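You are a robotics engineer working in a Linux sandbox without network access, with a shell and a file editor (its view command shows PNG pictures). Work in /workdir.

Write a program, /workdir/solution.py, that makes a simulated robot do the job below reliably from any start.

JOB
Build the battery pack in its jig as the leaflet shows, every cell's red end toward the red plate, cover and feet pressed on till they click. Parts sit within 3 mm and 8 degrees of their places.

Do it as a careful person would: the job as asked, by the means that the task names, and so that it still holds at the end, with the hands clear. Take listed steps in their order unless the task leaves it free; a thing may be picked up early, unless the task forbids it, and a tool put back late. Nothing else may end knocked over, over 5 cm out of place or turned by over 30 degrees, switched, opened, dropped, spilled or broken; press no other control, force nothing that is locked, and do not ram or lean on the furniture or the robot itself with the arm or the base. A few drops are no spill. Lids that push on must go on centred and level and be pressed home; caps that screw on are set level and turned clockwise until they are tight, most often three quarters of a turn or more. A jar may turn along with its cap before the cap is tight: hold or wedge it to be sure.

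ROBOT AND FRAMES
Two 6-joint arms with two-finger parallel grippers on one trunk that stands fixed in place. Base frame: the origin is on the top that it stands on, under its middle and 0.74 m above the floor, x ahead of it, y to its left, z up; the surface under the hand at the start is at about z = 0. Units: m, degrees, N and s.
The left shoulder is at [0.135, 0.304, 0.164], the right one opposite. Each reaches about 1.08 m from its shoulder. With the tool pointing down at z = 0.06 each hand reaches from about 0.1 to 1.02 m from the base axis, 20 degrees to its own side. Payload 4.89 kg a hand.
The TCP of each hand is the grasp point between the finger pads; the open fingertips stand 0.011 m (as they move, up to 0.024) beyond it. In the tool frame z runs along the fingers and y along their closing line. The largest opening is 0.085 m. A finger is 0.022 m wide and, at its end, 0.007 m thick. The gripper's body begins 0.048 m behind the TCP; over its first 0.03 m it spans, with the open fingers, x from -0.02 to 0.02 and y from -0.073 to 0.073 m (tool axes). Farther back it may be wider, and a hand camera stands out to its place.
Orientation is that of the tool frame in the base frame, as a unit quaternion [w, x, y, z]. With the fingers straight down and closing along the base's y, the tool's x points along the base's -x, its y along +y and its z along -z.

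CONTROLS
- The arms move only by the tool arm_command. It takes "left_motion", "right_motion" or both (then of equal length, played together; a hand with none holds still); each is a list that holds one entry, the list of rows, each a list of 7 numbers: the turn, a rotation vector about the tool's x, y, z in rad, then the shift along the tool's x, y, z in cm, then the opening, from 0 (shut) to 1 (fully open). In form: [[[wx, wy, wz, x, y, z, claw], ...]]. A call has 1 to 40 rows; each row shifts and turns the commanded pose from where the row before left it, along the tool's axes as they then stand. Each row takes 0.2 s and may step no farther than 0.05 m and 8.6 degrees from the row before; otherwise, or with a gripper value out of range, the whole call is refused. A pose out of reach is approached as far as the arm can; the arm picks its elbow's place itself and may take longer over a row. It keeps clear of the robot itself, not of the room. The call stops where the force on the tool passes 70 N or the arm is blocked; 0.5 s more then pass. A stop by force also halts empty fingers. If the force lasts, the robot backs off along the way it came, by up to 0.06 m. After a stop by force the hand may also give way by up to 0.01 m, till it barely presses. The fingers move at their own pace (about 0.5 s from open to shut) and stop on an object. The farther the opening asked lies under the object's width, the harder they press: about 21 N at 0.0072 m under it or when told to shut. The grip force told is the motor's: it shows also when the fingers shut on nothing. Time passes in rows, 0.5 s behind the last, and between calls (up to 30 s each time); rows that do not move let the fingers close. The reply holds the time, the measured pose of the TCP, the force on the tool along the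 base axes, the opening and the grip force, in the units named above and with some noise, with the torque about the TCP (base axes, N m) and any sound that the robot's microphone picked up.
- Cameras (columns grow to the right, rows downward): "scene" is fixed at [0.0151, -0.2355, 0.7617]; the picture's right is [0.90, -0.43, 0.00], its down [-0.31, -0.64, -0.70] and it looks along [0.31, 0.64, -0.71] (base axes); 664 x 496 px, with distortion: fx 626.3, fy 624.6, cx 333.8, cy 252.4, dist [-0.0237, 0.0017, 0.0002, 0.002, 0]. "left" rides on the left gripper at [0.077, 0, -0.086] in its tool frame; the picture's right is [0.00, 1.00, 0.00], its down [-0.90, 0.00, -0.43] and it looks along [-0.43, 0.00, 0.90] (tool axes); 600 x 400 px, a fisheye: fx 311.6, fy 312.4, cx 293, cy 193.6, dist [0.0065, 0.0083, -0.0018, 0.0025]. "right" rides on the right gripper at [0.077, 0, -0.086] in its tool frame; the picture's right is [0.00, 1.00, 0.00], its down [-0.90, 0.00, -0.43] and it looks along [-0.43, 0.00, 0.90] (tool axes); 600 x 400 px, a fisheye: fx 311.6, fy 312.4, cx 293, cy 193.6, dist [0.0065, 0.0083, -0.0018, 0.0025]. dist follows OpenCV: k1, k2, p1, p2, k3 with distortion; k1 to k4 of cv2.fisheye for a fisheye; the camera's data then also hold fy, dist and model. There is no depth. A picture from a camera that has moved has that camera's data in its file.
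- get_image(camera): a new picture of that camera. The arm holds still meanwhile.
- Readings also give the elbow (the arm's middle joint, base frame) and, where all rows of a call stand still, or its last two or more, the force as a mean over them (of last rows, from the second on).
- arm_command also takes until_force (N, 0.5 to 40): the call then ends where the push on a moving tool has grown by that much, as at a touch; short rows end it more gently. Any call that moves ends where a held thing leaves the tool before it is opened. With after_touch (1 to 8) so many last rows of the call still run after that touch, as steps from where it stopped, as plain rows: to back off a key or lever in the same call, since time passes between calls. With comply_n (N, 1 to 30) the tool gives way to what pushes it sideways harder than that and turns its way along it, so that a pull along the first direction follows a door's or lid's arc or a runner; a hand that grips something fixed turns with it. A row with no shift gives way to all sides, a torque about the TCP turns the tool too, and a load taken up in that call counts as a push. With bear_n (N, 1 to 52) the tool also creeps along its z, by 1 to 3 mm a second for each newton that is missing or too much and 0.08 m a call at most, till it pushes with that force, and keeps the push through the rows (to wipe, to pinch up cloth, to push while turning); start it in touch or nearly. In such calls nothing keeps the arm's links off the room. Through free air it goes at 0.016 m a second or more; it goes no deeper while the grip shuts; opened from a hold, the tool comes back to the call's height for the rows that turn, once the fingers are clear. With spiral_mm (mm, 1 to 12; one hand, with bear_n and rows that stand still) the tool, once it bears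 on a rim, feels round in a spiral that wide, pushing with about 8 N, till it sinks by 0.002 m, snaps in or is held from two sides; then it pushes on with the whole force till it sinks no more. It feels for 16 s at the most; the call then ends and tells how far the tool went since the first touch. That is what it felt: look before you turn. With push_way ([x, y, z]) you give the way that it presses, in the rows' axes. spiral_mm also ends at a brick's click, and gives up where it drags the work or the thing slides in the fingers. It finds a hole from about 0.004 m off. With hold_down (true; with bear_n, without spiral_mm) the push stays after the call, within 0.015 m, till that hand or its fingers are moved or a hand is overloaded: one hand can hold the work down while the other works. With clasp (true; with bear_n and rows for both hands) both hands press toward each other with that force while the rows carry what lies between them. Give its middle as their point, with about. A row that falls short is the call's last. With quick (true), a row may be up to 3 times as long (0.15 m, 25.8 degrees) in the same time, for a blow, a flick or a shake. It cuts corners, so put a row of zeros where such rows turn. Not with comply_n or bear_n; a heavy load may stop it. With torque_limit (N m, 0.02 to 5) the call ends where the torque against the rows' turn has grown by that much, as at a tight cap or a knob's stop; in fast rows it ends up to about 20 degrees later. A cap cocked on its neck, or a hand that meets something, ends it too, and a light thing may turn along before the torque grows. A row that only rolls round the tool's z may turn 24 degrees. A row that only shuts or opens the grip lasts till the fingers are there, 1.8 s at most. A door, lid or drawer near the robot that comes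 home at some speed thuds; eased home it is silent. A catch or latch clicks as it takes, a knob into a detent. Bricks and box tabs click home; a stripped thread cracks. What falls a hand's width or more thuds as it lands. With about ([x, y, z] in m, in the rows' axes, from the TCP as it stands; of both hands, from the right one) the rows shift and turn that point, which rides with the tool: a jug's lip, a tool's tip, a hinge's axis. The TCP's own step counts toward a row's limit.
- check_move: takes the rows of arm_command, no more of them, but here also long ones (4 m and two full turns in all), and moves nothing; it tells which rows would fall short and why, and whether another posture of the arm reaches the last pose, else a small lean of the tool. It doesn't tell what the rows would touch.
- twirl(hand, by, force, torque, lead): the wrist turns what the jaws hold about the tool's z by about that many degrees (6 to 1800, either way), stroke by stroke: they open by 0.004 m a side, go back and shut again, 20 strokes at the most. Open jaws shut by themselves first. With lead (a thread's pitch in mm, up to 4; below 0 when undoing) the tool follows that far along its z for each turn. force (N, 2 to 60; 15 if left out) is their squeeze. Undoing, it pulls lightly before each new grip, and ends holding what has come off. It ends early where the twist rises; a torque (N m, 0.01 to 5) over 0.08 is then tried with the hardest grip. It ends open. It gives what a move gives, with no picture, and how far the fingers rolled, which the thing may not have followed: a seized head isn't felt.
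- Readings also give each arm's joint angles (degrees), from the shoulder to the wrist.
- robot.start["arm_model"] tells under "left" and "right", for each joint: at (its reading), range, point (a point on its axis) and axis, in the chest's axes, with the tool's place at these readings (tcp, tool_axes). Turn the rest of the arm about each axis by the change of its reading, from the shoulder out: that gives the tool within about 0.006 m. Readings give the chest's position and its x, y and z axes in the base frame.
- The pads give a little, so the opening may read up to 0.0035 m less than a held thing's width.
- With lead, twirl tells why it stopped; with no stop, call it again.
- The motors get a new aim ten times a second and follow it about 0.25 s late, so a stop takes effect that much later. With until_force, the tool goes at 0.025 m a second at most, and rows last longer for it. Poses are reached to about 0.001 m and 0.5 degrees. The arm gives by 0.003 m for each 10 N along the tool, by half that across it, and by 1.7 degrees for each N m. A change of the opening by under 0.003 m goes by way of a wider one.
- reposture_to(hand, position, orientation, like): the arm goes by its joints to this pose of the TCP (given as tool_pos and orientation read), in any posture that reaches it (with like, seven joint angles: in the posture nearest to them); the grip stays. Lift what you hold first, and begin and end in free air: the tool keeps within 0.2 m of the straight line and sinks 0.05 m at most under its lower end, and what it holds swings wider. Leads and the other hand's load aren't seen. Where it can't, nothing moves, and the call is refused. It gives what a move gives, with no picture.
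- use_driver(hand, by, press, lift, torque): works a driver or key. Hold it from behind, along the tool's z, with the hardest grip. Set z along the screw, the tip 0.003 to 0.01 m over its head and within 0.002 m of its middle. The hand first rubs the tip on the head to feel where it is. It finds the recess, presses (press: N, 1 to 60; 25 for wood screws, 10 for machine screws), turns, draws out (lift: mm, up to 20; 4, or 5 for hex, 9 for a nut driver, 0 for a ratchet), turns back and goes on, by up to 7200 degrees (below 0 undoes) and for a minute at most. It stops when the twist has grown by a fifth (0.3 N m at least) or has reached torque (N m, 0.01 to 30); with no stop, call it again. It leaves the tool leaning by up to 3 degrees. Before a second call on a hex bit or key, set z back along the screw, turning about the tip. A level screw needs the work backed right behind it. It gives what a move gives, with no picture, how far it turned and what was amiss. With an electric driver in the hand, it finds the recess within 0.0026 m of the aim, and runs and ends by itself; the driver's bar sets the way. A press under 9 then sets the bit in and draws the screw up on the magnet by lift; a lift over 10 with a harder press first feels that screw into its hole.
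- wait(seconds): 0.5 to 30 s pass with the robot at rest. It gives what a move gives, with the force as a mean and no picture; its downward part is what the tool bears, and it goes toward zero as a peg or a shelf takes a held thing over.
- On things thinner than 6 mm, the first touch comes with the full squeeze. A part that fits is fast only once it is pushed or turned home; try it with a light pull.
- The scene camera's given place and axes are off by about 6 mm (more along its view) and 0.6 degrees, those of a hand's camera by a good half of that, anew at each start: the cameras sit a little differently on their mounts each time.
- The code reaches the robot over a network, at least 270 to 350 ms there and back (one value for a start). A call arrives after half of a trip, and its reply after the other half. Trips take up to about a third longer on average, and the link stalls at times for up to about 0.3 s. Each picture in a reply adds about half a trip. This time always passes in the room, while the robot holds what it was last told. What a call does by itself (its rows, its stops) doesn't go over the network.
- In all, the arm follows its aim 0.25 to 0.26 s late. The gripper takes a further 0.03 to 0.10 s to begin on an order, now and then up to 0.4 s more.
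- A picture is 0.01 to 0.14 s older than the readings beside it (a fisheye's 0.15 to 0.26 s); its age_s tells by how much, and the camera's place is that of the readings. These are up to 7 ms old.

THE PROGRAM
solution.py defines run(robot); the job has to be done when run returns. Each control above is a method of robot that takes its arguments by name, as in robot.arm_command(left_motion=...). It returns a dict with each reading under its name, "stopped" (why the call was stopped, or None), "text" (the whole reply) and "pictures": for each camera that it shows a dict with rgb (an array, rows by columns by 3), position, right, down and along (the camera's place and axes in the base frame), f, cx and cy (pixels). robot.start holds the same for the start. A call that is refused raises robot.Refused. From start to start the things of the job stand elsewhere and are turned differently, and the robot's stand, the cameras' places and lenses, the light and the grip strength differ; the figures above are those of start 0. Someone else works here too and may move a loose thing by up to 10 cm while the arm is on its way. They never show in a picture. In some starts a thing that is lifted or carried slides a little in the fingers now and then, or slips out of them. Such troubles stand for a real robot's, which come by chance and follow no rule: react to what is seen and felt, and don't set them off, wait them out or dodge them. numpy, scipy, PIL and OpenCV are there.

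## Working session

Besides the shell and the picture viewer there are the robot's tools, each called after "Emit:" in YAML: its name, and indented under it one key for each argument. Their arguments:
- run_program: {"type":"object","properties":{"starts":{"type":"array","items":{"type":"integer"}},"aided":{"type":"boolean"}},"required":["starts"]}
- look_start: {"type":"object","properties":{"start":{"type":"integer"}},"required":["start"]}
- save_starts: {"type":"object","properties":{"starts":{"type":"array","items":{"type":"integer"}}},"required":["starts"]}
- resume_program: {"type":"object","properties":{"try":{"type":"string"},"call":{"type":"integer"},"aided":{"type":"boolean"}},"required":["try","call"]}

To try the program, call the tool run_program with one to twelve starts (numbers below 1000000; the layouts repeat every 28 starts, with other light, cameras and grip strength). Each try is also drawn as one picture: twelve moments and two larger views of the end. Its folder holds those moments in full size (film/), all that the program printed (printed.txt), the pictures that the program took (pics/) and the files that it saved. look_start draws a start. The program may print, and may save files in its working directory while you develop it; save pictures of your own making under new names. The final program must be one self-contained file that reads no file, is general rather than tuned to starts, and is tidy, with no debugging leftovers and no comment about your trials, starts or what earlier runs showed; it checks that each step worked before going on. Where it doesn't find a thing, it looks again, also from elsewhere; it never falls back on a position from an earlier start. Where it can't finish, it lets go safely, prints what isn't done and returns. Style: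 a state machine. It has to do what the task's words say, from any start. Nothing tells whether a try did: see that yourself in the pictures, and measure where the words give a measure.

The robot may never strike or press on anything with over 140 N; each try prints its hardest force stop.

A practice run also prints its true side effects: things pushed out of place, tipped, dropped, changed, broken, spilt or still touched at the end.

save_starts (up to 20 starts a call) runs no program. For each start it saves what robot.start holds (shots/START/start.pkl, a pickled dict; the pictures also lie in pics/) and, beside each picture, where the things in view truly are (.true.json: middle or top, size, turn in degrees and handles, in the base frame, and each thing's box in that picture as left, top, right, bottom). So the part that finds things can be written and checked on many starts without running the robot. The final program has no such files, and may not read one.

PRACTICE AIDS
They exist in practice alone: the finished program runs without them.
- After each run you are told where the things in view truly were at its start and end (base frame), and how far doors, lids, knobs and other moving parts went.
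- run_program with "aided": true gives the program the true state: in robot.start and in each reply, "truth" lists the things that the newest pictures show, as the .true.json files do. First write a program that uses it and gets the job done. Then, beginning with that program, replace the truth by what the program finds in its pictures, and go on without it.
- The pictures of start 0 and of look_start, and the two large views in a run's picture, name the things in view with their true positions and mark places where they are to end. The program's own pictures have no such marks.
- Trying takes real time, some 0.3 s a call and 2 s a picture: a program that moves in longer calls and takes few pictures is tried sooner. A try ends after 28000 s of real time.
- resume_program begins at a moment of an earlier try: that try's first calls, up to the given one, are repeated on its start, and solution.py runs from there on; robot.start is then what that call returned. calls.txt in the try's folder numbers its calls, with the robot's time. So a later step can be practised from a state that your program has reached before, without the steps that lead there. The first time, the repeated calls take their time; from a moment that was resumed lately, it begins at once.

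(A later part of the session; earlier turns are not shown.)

```bash
cd /workdir; cat src/a_geometry.py src/b_arm.py
```

```text
"""Builds the six-cell battery pack in its jig, as the leaflet shows.

Poses are 4 x 4 matrices in metres; the dimensions of parts are written in millimetres.
"""
from dataclasses import dataclass
from enum import Enum, auto
from functools import partial
from itertools import chain, count, islice, product

import cv2
import numpy as np
from scipy.ndimage import gaussian_filter1d
from scipy.optimize import least_squares
from scipy.spatial.transform import Rotation

MM = 0.001
X, Y, Z = np.eye(3)


class Trouble(Exception):
    """A step did not go as planned; then is the state to go on with, if not the usual one."""

    def __init__(self, message, then=None):
        super().__init__(message)
        self.then = then


# ---------------------------------------------------------------- geometry

def shift(offset):
    offset = np.asarray(offset, float)
    pose = np.tile(np.eye(4), offset.shape[:-1] + (1, 1))
    pose[..., :3, 3] = offset
    return pose


def twist(step):
    """The pose of a shift (first three numbers) and a rotation vector (last three)."""
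    step = np.asarray(step, float)
    pose = shift(step[..., :3])
    pose[..., :3, :3] = Rotation.from_rotvec(step[..., 3:]).as_matrix()
    return pose


def untwist(pose):
    return np.concatenate([pose[..., :3, 3], Rotation.from_matrix(pose[..., :3, :3]).as_rotvec()], -1)


def turn(axis, degrees):
    vector = np.radians(np.asarray(degrees, float))[..., None] * axis
    return twist(np.concatenate([0 * vector, vector], -1))


def inverse(pose):
    back = pose.copy()
    back[..., :3, :3] = np.swapaxes(pose[..., :3, :3], -1, -2)
    back[..., :3, 3] = -(pose[..., :3, :3] * pose[..., :3, 3:]).sum(-2)
    return back


def carry(pose, points):
    return np.asarray(points) @ pose[:3, :3].T + pose[:3, 3]


def nudge(pose, step):
    """Shifts a pose and turns it about its own origin, both along the base axes."""
    return shift(pose[:3, 3]) @ twist(step) @ shift(-pose[:3, 3]) @ pose


def difference(goal, pose):
    """The step that nudges pose onto goal."""
    angles = Rotation.from_matrix(goal[:3, :3] @ pose[:3, :3].T).as_rotvec()
    return np.r_[goal[:3, 3] - pose[:3, 3], angles]


def raised(pose, height):
    return shift(np.asarray(height)[..., None] * Z) @ pose


def norm(vectors):
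    return np.linalg.norm(vectors, axis=-1)


def unit(vectors):
    return vectors / (norm(vectors)[..., None] + 1e-12)


def dot(a, b):
    return (a * b).sum(-1)


def capsule_gaps(first, second):
    """Gaps between capsules, each given as (one end, other end, radius)."""
    (a0, a1, ra), (b0, b1, rb) = first, second
    u, v, w = a1 - a0, b1 - b0, a0 - b0
    uu, vv, uv, uw, vw = dot(u, u), dot(v, v), dot(u, v), dot(u, w), dot(v, w)
    s = np.clip((uv * vw - uw * vv) / (uu * vv - uv * uv + 1e-12), 0, 1)
    t = np.clip((uv * s + vw) / vv, 0, 1)
    s = np.clip((uv * t - uw) / uu, 0, 1)
    return norm(w + u * s[..., None] - v * t[..., None]) - ra - rb


class Boxes:
    """A set of oriented boxes; the poses may have leading batch axes."""
    SIGNS = np.array(list(product((-1, 1), repeat=3)))

    def __init__(self, poses, halves):
        self.poses, self.halves = poses, halves

    @classmethod
    def spanning(cls, *spans):
        """Boxes given as (x from, x to, y from, y to, z from, z to) in millimetres."""
        spans = np.array(spans, float).reshape(-1, 3, 2) * MM
        return cls(shift(spans.mean(-1)), abs(spans[..., 1] - spans[..., 0]) / 2)

    def __add__(self, other):
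        return Boxes(np.concatenate([self.poses, other.poses]), np.concatenate([self.halves, other.halves]))

    def at(self, pose):
        return Boxes(pose[..., None, :, :] @ self.poses, self.halves)

    def grown(self, margin):
        return Boxes(self.poses, self.halves + margin)

    def corners(self):
        local = self.SIGNS * self.halves[:, None]
        points = local @ np.swapaxes(self.poses[..., :3, :3], -1, -2) + self.poses[..., None, :3, 3]
        return points.reshape(points.shape[:-3] + (8 * len(self.halves), 3))

    def gap(self, other):
        """A lower bound of the distance to another set; negative where they overlap."""
        relative = inverse(other.poses) @ self.poses[..., None, :, :]
        axes, offset = relative[..., :3, :3], relative[..., :3, 3]
        mine, theirs = self.halves[:, None], other.halves
        along_theirs = abs(offset) - theirs - (abs(axes) * mine[..., None, :]).sum(-1)
        along_mine = abs((axes * offset[..., None]).sum(-2)) - mine - (abs(axes) * theirs[..., None]).sum(-2)
        return np.maximum(along_theirs.max(-1), along_mine.max(-1)).min((-1, -2))

    def local(self, points):
        return np.einsum('...mi,mij->...mj', points[..., None, :] - self.poses[:, :3, 3], self.poses[:, :3, :3])

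    def distance(self, points):
        beyond = abs(self.local(points)) - self.halves
        return (norm(np.maximum(beyond, 0)) + np.minimum(beyond.max(-1), 0)).min(-1)

    def hide(self, eye, points):
        """Which points have a box between them and the eye."""
        start = self.local(eye)
        way = self.local(points) - start + 1e-12
        a, b = (-self.halves - start) / way, (self.halves - start) / way
        enters, leaves = np.minimum(a, b).max(-1), np.maximum(a, b).min(-1)
        return ((0 < enters) & (enters < leaves) & (enters < 1)).any(-1)


# ---------------------------------------------------------------- arms

WIDEST = 0.085
DOWN = turn(Y, 180)
CAMERA = np.array([0.077, 0, -0.086])
CLAW_WIDTHS = ((0, 0.008, 0.0207, 0.0429, 0.0644, 0.0725, WIDEST), (0, 0.1, 0.25, 0.5, 0.75, 0.85, 1))
PARKED = {'left': (30, -15, 50, 35, 90, 30), 'right': (5, -20, 112, 92, 90, 5)}


def fingertip(opening):
    """How far the fingertips stand beyond the tool's centre point; they swing on an arc."""
    return np.sqrt(0.0575 ** 2 - (opening / 2 - 0.0057) ** 2) - 0.0331


def hand_boxes(opening):
    inner, tip = opening / 2 / MM, fingertip(opening) / MM
    spans = [(-38, 38, -43, 43, -150, -62), (30, 98, -22, 22, -118, -80)]
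    for side in (-1, 1):
        spans += [(-11, 11, side * inner, side * (inner + 7.5), tip - 19, tip),
                  (-11, 11, side * inner, side * (inner + 15), tip - 39, tip - 19),
                  (-20, 20, side * inner, side * (inner + 32), -80, tip - 39)]
    return Boxes.spanning(*spans)


class Linkage:
    """Closed-form kinematics of one arm, elbow up. Joints are in degrees and may come in batches."""
    UPPER, FORE, SIDE, WRIST, TOOL = 0.425, 0.392, 0.134, 0.1, 0.242
    MOVING = [0, 1, 3, 4, 5, 6]
    # From the base to the fingers: each link's radius, and the radius that the robot keeps clear.
    RADII = np.array([75, 40, 60, 60, 50, 55, 40, 42, 42, 42, 42, 24, 18, 18, 5, 5, 5, 5]) * MM
    GUARDS = np.array([80, 86, 71, 70, 62, 67, 50, 66, 52, 52, 63, 25, 27, 27, 10, 10, 10, 10]) * MM
    SHOULDER, HAND, FINGERS = 3, 10, 12
    OWN_PAIRS = np.array([(a, b) for a in range(7, 18) for b in range(7 if a > 10 else 5 if a > 7 else 4)]).T

    def __init__(self, start, side):
        model = start['arm_model'][side]
        self.base = np.array(start['chest position']) + model['point'][0]
        self.sign = -1 if side == 'left' else 1
        self.low, self.high = np.array(model['range'])[self.MOVING].T

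    def plane(self, azimuth):
        """The arm's outward direction and the normal of the plane that it folds in."""
        c, s = np.cos(azimuth), np.sin(azimuth)
        return np.stack([c, s, 0 * c], -1), self.sign * np.stack([-s, c, 0 * c], -1)

    def skeleton(self, joints):
        """The plane's normal, the elbow, the three wrist points and the tool's pose."""
        a = np.radians(np.moveaxis(np.asarray(joints, float), -1, 0))
        out, normal = self.plane(self.sign * a[0])
        a = a[..., None]

        def leaning(angle):
            return out * np.sin(angle) + Z * np.cos(angle)

        fold = np.pi / 2 + a[1] + a[2] - a[3]
        elbow = self.base + leaning(a[1]) * self.UPPER
        first = elbow + leaning(a[1] + a[2]) * self.FORE
        second = first + normal * self.SIDE
        third = second + leaning(fold) * self.WRIST
        z = leaning(fold + np.pi / 2) * np.sin(a[4]) + normal * np.cos(a[4])
        x = -leaning(fold) * np.cos(a[5]) - np.cross(z, leaning(fold)) * np.sin(self.sign * a[5])
        tool = shift(third + z * self.TOOL)
        tool[..., :3, :3] = np.stack([x, np.cross(z, x), z], -1)
        return normal, elbow, first, second, third, tool

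    def tool(self, joints):
        return self.skeleton(joints)[-1]

    def joints(self, tool):
        """Not a number where the pose is out of reach."""
        x, z = tool[..., :3, 0], tool[..., :3, 2]
        third = tool[..., :3, 3] - z * self.TOOL - self.base
        with np.errstate(invalid='ignore'):
            azimuth = np.arctan2(third[..., 1], third[..., 0]) - self.sign * np.arcsin(self.SIDE / norm(third[..., :2]))
            out, normal = self.plane(azimuth)
            fold = np.arctan2(dot(z, out), z[..., 2]) % (2 * np.pi) - np.pi / 2
            wrist = out * np.sin(fold)[..., None] + Z * np.cos(fold)[..., None]
            second = third - wrist * self.WRIST
            far, up = dot(second, out), second[..., 2]
            bend = np.arccos((far ** 2 + up ** 2 - self.UPPER ** 2 - self.FORE ** 2) / (2 * self.UPPER * self.FORE))
        lift = np.arctan2(far, up) - np.arctan2(self.FORE * np.sin(bend), self.UPPER + self.FORE * np.cos(bend))
        roll = np.arctan2(-dot(x, np.cross(z, wrist)), -dot(x, wrist))
        return np.degrees(np.stack([self.sign * azimuth, lift, bend, np.pi / 2 + lift + bend - fold,
                                    np.arccos(np.clip(dot(z, normal), -1, 1)), self.sign * roll], -1))

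    def links(self, joints, opening):
        """The two ends of each link's capsule."""
        n, elbow, first, second, third, tool = self.skeleton(joints)
        base, wrist, z = self.base + 0 * n, unit(third - second), tool[..., :3, 2]
        half, tip = opening / 2, fingertip(opening)
        ends = [(base - Z * 0.16, base - Z * 0.15), (base - Z * 0.105, base - Z * 0.095),
                (base - Z * 0.1, base + Z * 0.02), (base + n * 0.038, base + n * 0.158),
                (base + n * 0.138, elbow + n * 0.138), (elbow + n * 0.027, elbow + n * 0.147),
                (elbow + n * 0.007, first + n * 0.007), (first - n * 0.013, first + n * 0.127),
                (second - wrist * 0.01, second + wrist * 0.11), (third - z * 0.02, third + z * 0.06)]
        hand = [((0, 0, -0.16), (0, 0, -0.085)), ((0.04, 0, -0.1), (0.08, 0, -0.095))]
        hand += [((0, s * 0.045, -0.075), (0, s * (half + 0.014), tip - 0.05)) for s in (-1, 1)]
        hand += [((x, s * (half + 0.004), tip - 0.04), (x, s * (half + 0.004), tip - 0.004))
                 for s in (-1, 1) for x in (-0.007, 0.007)]
        ends += [tuple(tool[..., :3, :] @ np.r_[point, 1] for point in pair) for pair in hand]
        return np.stack([a for a, _ in ends], -2), np.stack([b for _, b in ends], -2)

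    def travel_left(self, joints):
        """The room left to the joints' ends and to a stretched or folded wrist or elbow, as a length."""
        spare = np.minimum(joints - self.low, self.high - joints).min(-1)
        spare = np.minimum(spare, np.minimum(joints[..., 2] - 12, 60 - abs(joints[..., 4] - 90)))
        return np.nan_to_num(spare, nan=-1000) * 0.003


class Link:
    """The line to the robot; keeps the newest readings and the clicks heard."""

    def __init__(self, robot):
        self.robot, self.readings, self.clicks = robot, robot.start, 0

    def call(self, control, **arguments):
        try:
            reply = getattr(self.robot, control)(**arguments)
        except self.robot.Refused as refusal:
            raise Trouble(f'{control} was refused: {refusal}')
        if 'left_tool_pos' in reply:
            self.readings = reply
            self.clicks += any(sound in reply['text'].partition('heard:')[2] for sound in ('snap', 'click'))
        return reply


class Arm:
    """One arm with its gripper and camera."""

    def __init__(self, link, side):
        self.link, self.side = link, side
        self.linkage = Linkage(link.readings, side)
        self.camera = Camera(link.readings['pictures'][side])
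        self.aim = self.pose
        self.opening = min(self.width, WIDEST)
        self.load = None
        self.first_picture = Picture(link.readings['pictures'][side], self.camera, hand_boxes(self.width).at(self.pose))

    def reading(self, name):
        return np.array(self.link.readings[f'{self.side}_{name}'], float)

    @property
    def pose(self):
        pose = shift(self.reading('tool_pos'))
        pose[:3, :3] = Rotation.from_quat(np.roll(self.reading('orientation'), -1)).as_matrix()
        return self.camera.stand @ pose

    @property
    def joints(self):
        return self.reading('joint angles')[Linkage.MOVING]

    @property
    def width(self):
        return float(self.reading('gripper_width'))

    def rows(self, poses):
        poses = np.array([self.aim, *poses])
        steps = untwist(inverse(poses[:-1]) @ poses[1:])
        claw = np.full((len(steps), 1), np.interp(self.opening, *CLAW_WIDTHS))
        return np.hstack([steps[:, 3:], steps[:, :3] * 100, claw]).tolist()

    def play(self, poses, rest=0, free=True, **options):
        """Runs the tool through the poses. Returns why it was stopped, if it was."""
        poses = list(poses) + [poses[-1]] * rest
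        for first in range(0, len(poses), 40):
            batch = poses[first:first + 40]
            reply = self.link.call('arm_command', **{f'{self.side}_motion': [self.rows(batch)]}, **options)
            error = difference(self.pose, batch[-1])
            if reply['stopped'] or norm(error[:3]) > 0.012:
                self.aim = self.pose
                return reply['stopped'] or 'the arm fell short'
            self.aim = nudge(batch[-1], error * (0.3 if free and rest else 0))
        return None

    def line(self, goal, step):
        way = difference(goal, self.aim)
        rows = int(np.ceil(max(norm(way[:3]) / step, norm(way[3:]) / np.radians(6), 0.1)))
        return [nudge(self.aim, way * (i + 1) / rows) for i in range(rows)]

    def follow(self, poses, rest=2):
        stopped = self.play(poses, rest)
        if stopped:
            raise Trouble(f'the {self.side} arm was stopped: {stopped}')

    def slide(self, goal, step=0.02, rest=2):
        self.follow(self.line(goal, step), rest)

    def feel(self, goal, force, step):
        """Moves in a straight line until the push has grown by force. Tells whether it has."""
        return self.play(self.line(goal, step), free=False, until_force=force) is not None

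    def settle(self, goal, frame, slack):
        """Corrects the pose until its error lies within the slack along and about the frame's axes."""
        scatter = np.random.default_rng(0).normal(size=(14, 6)) * np.r_[[0.15 * MM] * 3, [0.001] * 3]
        for attempt, dither in enumerate(scatter):
            error = np.linalg.solve(looseness(frame, slack[:3], slack[3:]), difference(goal, self.pose))
            if abs(error).max() < 1 + attempt / 12:
                return
            self.slide(nudge(goal, dither), rest=1)

    def set_opening(self, opening):
        self.opening = float(np.clip(opening, 0, WIDEST))
        self.play([self.aim], rest=2, free=False)

    def reaches(self, poses):
        """Asks the robot itself whether it would follow the poses."""
        some = np.unique(np.linspace(0, len(poses) - 1, 40).round().astype(int))
        reply = self.link.call('check_move', **{f'{self.side}_motion': [self.rows(np.array(poses)[some])]})
        return 'fall short' not in reply['text']

    def picture(self):
        data = self.link.call('get_image', camera=self.side)['pictures'][self.side]
        return Picture(data, self.camera, hand_boxes(self.width).at(self.pose))
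```

```bash
cd /workdir; cat src/c_vision.py
```

```text
# ---------------------------------------------------------------- pictures

# Log ratios of red and of blue to green, relative to the bench.
HUES = {'red': (1.05, -0.08), 'orange': (0.6, -0.6), 'yellow': (0.23, -1.04), 'green': (-0.35, -0.32),
        'teal': (-0.71, -0.11), 'blue': (-0.27, 0.55)}
# The mix of red, green and blue that steps up by about one at the edge of each colour.
MIXES = {'red': (1.6, -1.6, 0), 'yellow': (0.6, 0.6, -1.2), 'green': (-4, 8, -4), 'teal': (-2, 2, 0),
         'blue': (-1.3, -1, 2.3), 'white': (0.7, 0.7, 0.7), 'black': (-0.6, -0.6, -0.6)}


class Camera:
    """What is learnt about a camera: its colour of the bench, how it sits on its mount, and the
    correction (stand) that makes the readings of its arm agree with those of the other."""

    def __init__(self, data):
        self.grey = np.median(data['rgb'].reshape(-1, 3), 0).astype(np.float32) + 4
        self.mount, self.stand = np.eye(4), np.eye(4)


class Picture:
    """A fisheye picture with its camera's pose; blind is what stands in the way."""

    def __init__(self, data, camera, blind):
        self.data, self.camera, self.blind = data, camera, blind
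        self.rgb = data['rgb'].astype(np.float32) + 4
        u, _, vt = np.linalg.svd(np.column_stack([data['right'], data['down'], data['along']]))
        self.given = shift(data['position'])
        self.given[:3, :3] = u @ vt

    @property
    def pose(self):
        return self.camera.stand @ self.given @ self.camera.mount

    @property
    def eye(self):
        return self.pose[:3, 3]

    def pixel_size(self, point):
        return norm(point - self.eye) / self.data['f']

    def pixels(self, points):
        local, lens = carry(inverse(self.pose), points), self.data
        radius = norm(local[..., :2]) + 1e-12
        angle = np.arctan2(radius, local[..., 2])
        scale = angle * np.polyval([*lens['dist'][::-1], 1], angle ** 2) / radius
        return local[..., :2] * scale[..., None] * (lens['f'], lens['fy']) + (lens['cx'], lens['cy'])

    def frames(self, points):
        size = np.array(self.rgb.shape[1::-1])
        pixels = self.pixels(points)
        return ((pixels > 3) & (pixels < size - 4)).all(-1) & (norm(pixels - size / 2) < 0.56 * size[0])

    def shows(self, points):
        return self.frames(points) & ~self.blind.grown(1.5 * MM).hide(self.eye, points)

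    def colours(self, points):
        """The colours at a table (rows by columns) of points."""
        pixels = self.pixels(points).astype(np.float32)
        rgb = cv2.remap(self.rgb, pixels, None, cv2.INTER_CUBIC, borderMode=cv2.BORDER_REPLICATE)
        return rgb.clip(1) / self.camera.grey

    def worth(self, points):
        """How much the picture tells about each of a table of points: more from near, nothing where hidden."""
        few = points[::6, ::6]
        worth = self.shows(few) * (0.2 / norm(few - self.eye)) ** 4
        return cv2.resize(cv2.erode(np.float32(worth), None), points.shape[1::-1])


def likeness(rgb, colour):
    """From 0 to 1, how much the colours look like the named one."""
    light = rgb.mean(-1)
    ratios = np.log(rgb[..., ::2] / rgb[..., 1:2])
    if colour in HUES:
        hue = np.array(HUES[colour])
        strength = ratios @ hue / dot(hue, hue)
        astray = np.arccos(np.clip(unit(ratios) @ unit(hue), -1, 1))
        return np.clip(strength / 0.8, 0, 1) * np.clip(2 - astray / 0.3, 0, 1) * (light > 0.15)
    plain = np.clip(2 - norm(ratios) / 0.22, 0, 1)
    return plain * np.clip((light - 1.0) / 0.45 if colour == 'white' else (0.8 - light) / 0.4, 0, 1)


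def bareness(rgb):
    """From 0 to 1, how much the colours look like the bare bench."""
    light, ratios = rgb.mean(-1), np.log(rgb[..., ::2] / rgb[..., 1:2])
    return np.clip(2 - norm(ratios) / 0.05, 0, 1) * (0.6 < light) * (light < 1.3)


def mosaic(pictures, points, measure):
    """A measure of the colours at a table of points, averaged over the pictures, and their summed worth."""
    total, worths = 0, 1e-6
    for picture in pictures:
        worth = picture.worth(points)
        total, worths = total + worth * measure(picture.colours(points)), worths + worth
    return np.float32(total / worths), worths


def sheet(frame, x_span, y_span, height, step):
    """A table of points on a level plane of the frame."""
    x, y = np.meshgrid(np.arange(*x_span, step), np.arange(*y_span, step), indexing='ij')
    return carry(frame, np.stack([x, y, np.full_like(x, height)], -1))


class Patch:
    """A piece of a part that has one colour: a box, an upright disc, a sleeve round the part's y, or whichever
    broad face of a box is in sight. A window is the opposite of a face: an opening in that colour."""

    def __init__(self, colour, span, shape='box'):
        self.colour, self.shape, self.box = colour, shape, Boxes.spanning(span)
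        self.centre, self.half = self.box.poses[0, :3, 3], self.box.halves[0]
        self.mix = np.array(MIXES[colour]) * (-1 if shape == 'window' else 1)

    def likeness(self, rgb):
        return 1 - likeness(rgb, self.colour) if self.shape == 'window' else likeness(rgb, self.colour)

    def border(self, eye):
        """The corners, in order, of the patch as seen from a point of the part's frame."""
        sight = unit(eye - self.centre)
        if self.shape == 'sleeve':
            angles = np.arctan2(sight[2], sight[0]) + np.linspace(-1.5, 1.5, 13)
            ring = [(np.cos(a), end, np.sin(a)) for end in (-1, 1) for a in angles[::end]]
            return self.centre + ring * self.half
        shape = Boxes.SIGNS
        if self.shape in ('face', 'window'):
            shape = shape[4:] if sight[0] > 0 else shape[:4]
        if self.shape == 'disc':
            shape = np.array([(np.cos(a), np.sin(a), end) for end in (-1, 1) for a in np.arange(0, 6.2, 0.196)])
        rays = self.centre + shape * self.half - eye
        flat = rays @ np.linalg.svd(sight[None])[2][1:].T / (rays @ sight)[:, None]
        return eye + rays[cv2.convexHull(np.float32(flat * 1000), returnPoints=False)[:, 0]]

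    def outline(self, pose, eye):
        """Points along the border, and the outward direction at each."""
        ring = carry(pose, self.border(carry(inverse(pose), eye)))
        points, outward = [], []
        for a, b in zip(ring, np.roll(ring, -1, 0)):
            normal = np.cross(a - eye, b - eye)
            steps = int(np.clip(round(norm(normal) / norm(a - eye) / (1.2 * MM)), 1, 24))
            points += [a + (b - a) * (i + 1) / (steps + 1) for i in range(steps)]
            outward += [unit(normal) * np.sign(normal @ (a - ring.mean(0)))] * steps
        return np.array(points), np.array(outward)


def edge_profiles(kind, pose, picture, offsets, blind):
    """For each outline point of the part: how it moves with the pose, how strong an edge lies at each
    offset across the outline (none where it is out of sight), and whether it is in sight."""
    blur = 0.7 * picture.pixel_size(pose[:3, 3]) / (offsets[1] - offsets[0])
    patches = kind.figure(pose, picture.eye)
    for patch in patches:
        points, outward = patch.outline(pose, picture.eye)
        for other in patches:
            if other is not patch and (other.colour, other.shape) == (patch.colour, patch.shape):
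                free = ~other.box.at(pose).hide(picture.eye, 2 * (points + outward * MM) - picture.eye)
                points, outward = points[free], outward[free]
        if not len(points):
            continue
        seen = picture.shows(points - outward * MM) & picture.shows(points + outward * MM)
        if blind is not None:
            seen &= ~blind.hide(picture.eye, points - outward * 0.5 * MM)
        profile = picture.colours(points[:, None] + outward[:, None] * offsets[:, None]) @ patch.mix
        drop = -gaussian_filter1d(profile, blur, order=1, mode='nearest') * blur * 4.5
        strengths = np.clip(drop / np.maximum(drop.max(1, keepdims=True), 0.45), 0, 1) * seen[:, None]
        yield np.hstack([outward, np.cross(points - pose[:3, 3], outward)]), strengths, seen


@dataclass
class Match:
    """A fitted pose, the share of the outline that is in sight, and the share of that which was found."""
    pose: np.ndarray
    seen: float
    found: float


def fit(kind, start, pictures, spread, blind=None):
    """Moves the part's model onto the edges in the pictures.

    The columns of spread are the ways that the part may be off, one standard deviation each.
    """
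    pose, total = start, np.zeros(spread.shape[1])
    pixel = min(picture.pixel_size(pose[:3, 3]) for picture in pictures)
    slack = 2 * np.hypot(norm(spread[:3]).max(), norm(spread[3:]).max() * kind.half.max())
    random = np.random.default_rng(0)
    for coarse in (True, False, False):
        reach = 4 * pixel + coarse * min(slack, 0.015)
        offsets = np.arange(-reach, reach, pixel / 4)
        profiles = [profile for picture in pictures for profile in edge_profiles(kind, pose, picture, offsets, blind)]
        motions, strengths, seen = map(np.concatenate, zip(*profiles))
        if seen.sum() < 10:
            return Match(start, 0, 0)
        motions, strengths, step = motions[seen] @ spread, strengths[seen], 0 * total
        if coarse:
            scatter = np.eye(len(step))
            for blur in (10, 7, 5, 4, 3, 2):
                trials = random.multivariate_normal(step, scatter, 500)
                blurred = gaussian_filter1d(strengths, blur) * (1 + blur / 4)
                worth = strength_at(blurred, offsets, trials @ motions.T).mean(-1) - 0.003 * dot(trials, trials)
                best = trials[np.argsort(-worth)[:40]]
                step, scatter = best[:10].mean(0), np.cov(best.T) + 1e-3 * np.eye(len(step))
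        for _ in range(6):
            expected = motions @ step
            near = strengths * np.exp(-((offsets - expected[:, None]) / (2.5 * pixel)) ** 2)
            peaks = np.clip(near - 0.7 * near.max(1, keepdims=True), 0, None) * strengths + 1e-9
            edges = peaks @ offsets / peaks.sum(1)
            weights = near.max(1) ** 2 / (1 + ((edges - expected) / pixel) ** 2) / pixel ** 2
            step = np.linalg.solve(motions.T * weights @ motions + np.eye(len(step)),
                                   motions.T * weights @ edges - total)
        total = total + step
        pose = nudge(start, spread @ total)
    return Match(pose, seen.mean(), strength_at(strengths, offsets, motions @ step).mean())


def tint(kind, pose, picture):
    """From 0 to 1, how well the part's first two patches have their colours, just inside their borders."""
    shares = []
    for patch in kind.figure(pose, picture.eye)[:2]:
        points, outward = patch.outline(pose, picture.eye)
        inset = min(0.8 * patch.half[patch.half > 0].min(), 3 * MM)
        points = points - outward * inset
        if inset > MM:
            shares += list(patch.likeness(picture.colours(points[None]))[0, picture.shows(points)])
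    return np.mean(shares) if shares else 0.0


def strength_at(strengths, offsets, where):
    index = np.rint((where - offsets[0]) / (offsets[1] - offsets[0])).astype(int)
    return strengths[np.arange(len(strengths)), index.clip(0, len(offsets) - 1)]


def looseness(frame, millimetres, degrees):
    """The spread of a pose along and about the axes of a frame."""
    spread = np.kron(np.eye(2), frame[:3, :3]) * np.r_[np.array(millimetres) * MM, np.radians(degrees)]
    return spread[:, norm(spread.T) > 0]
```

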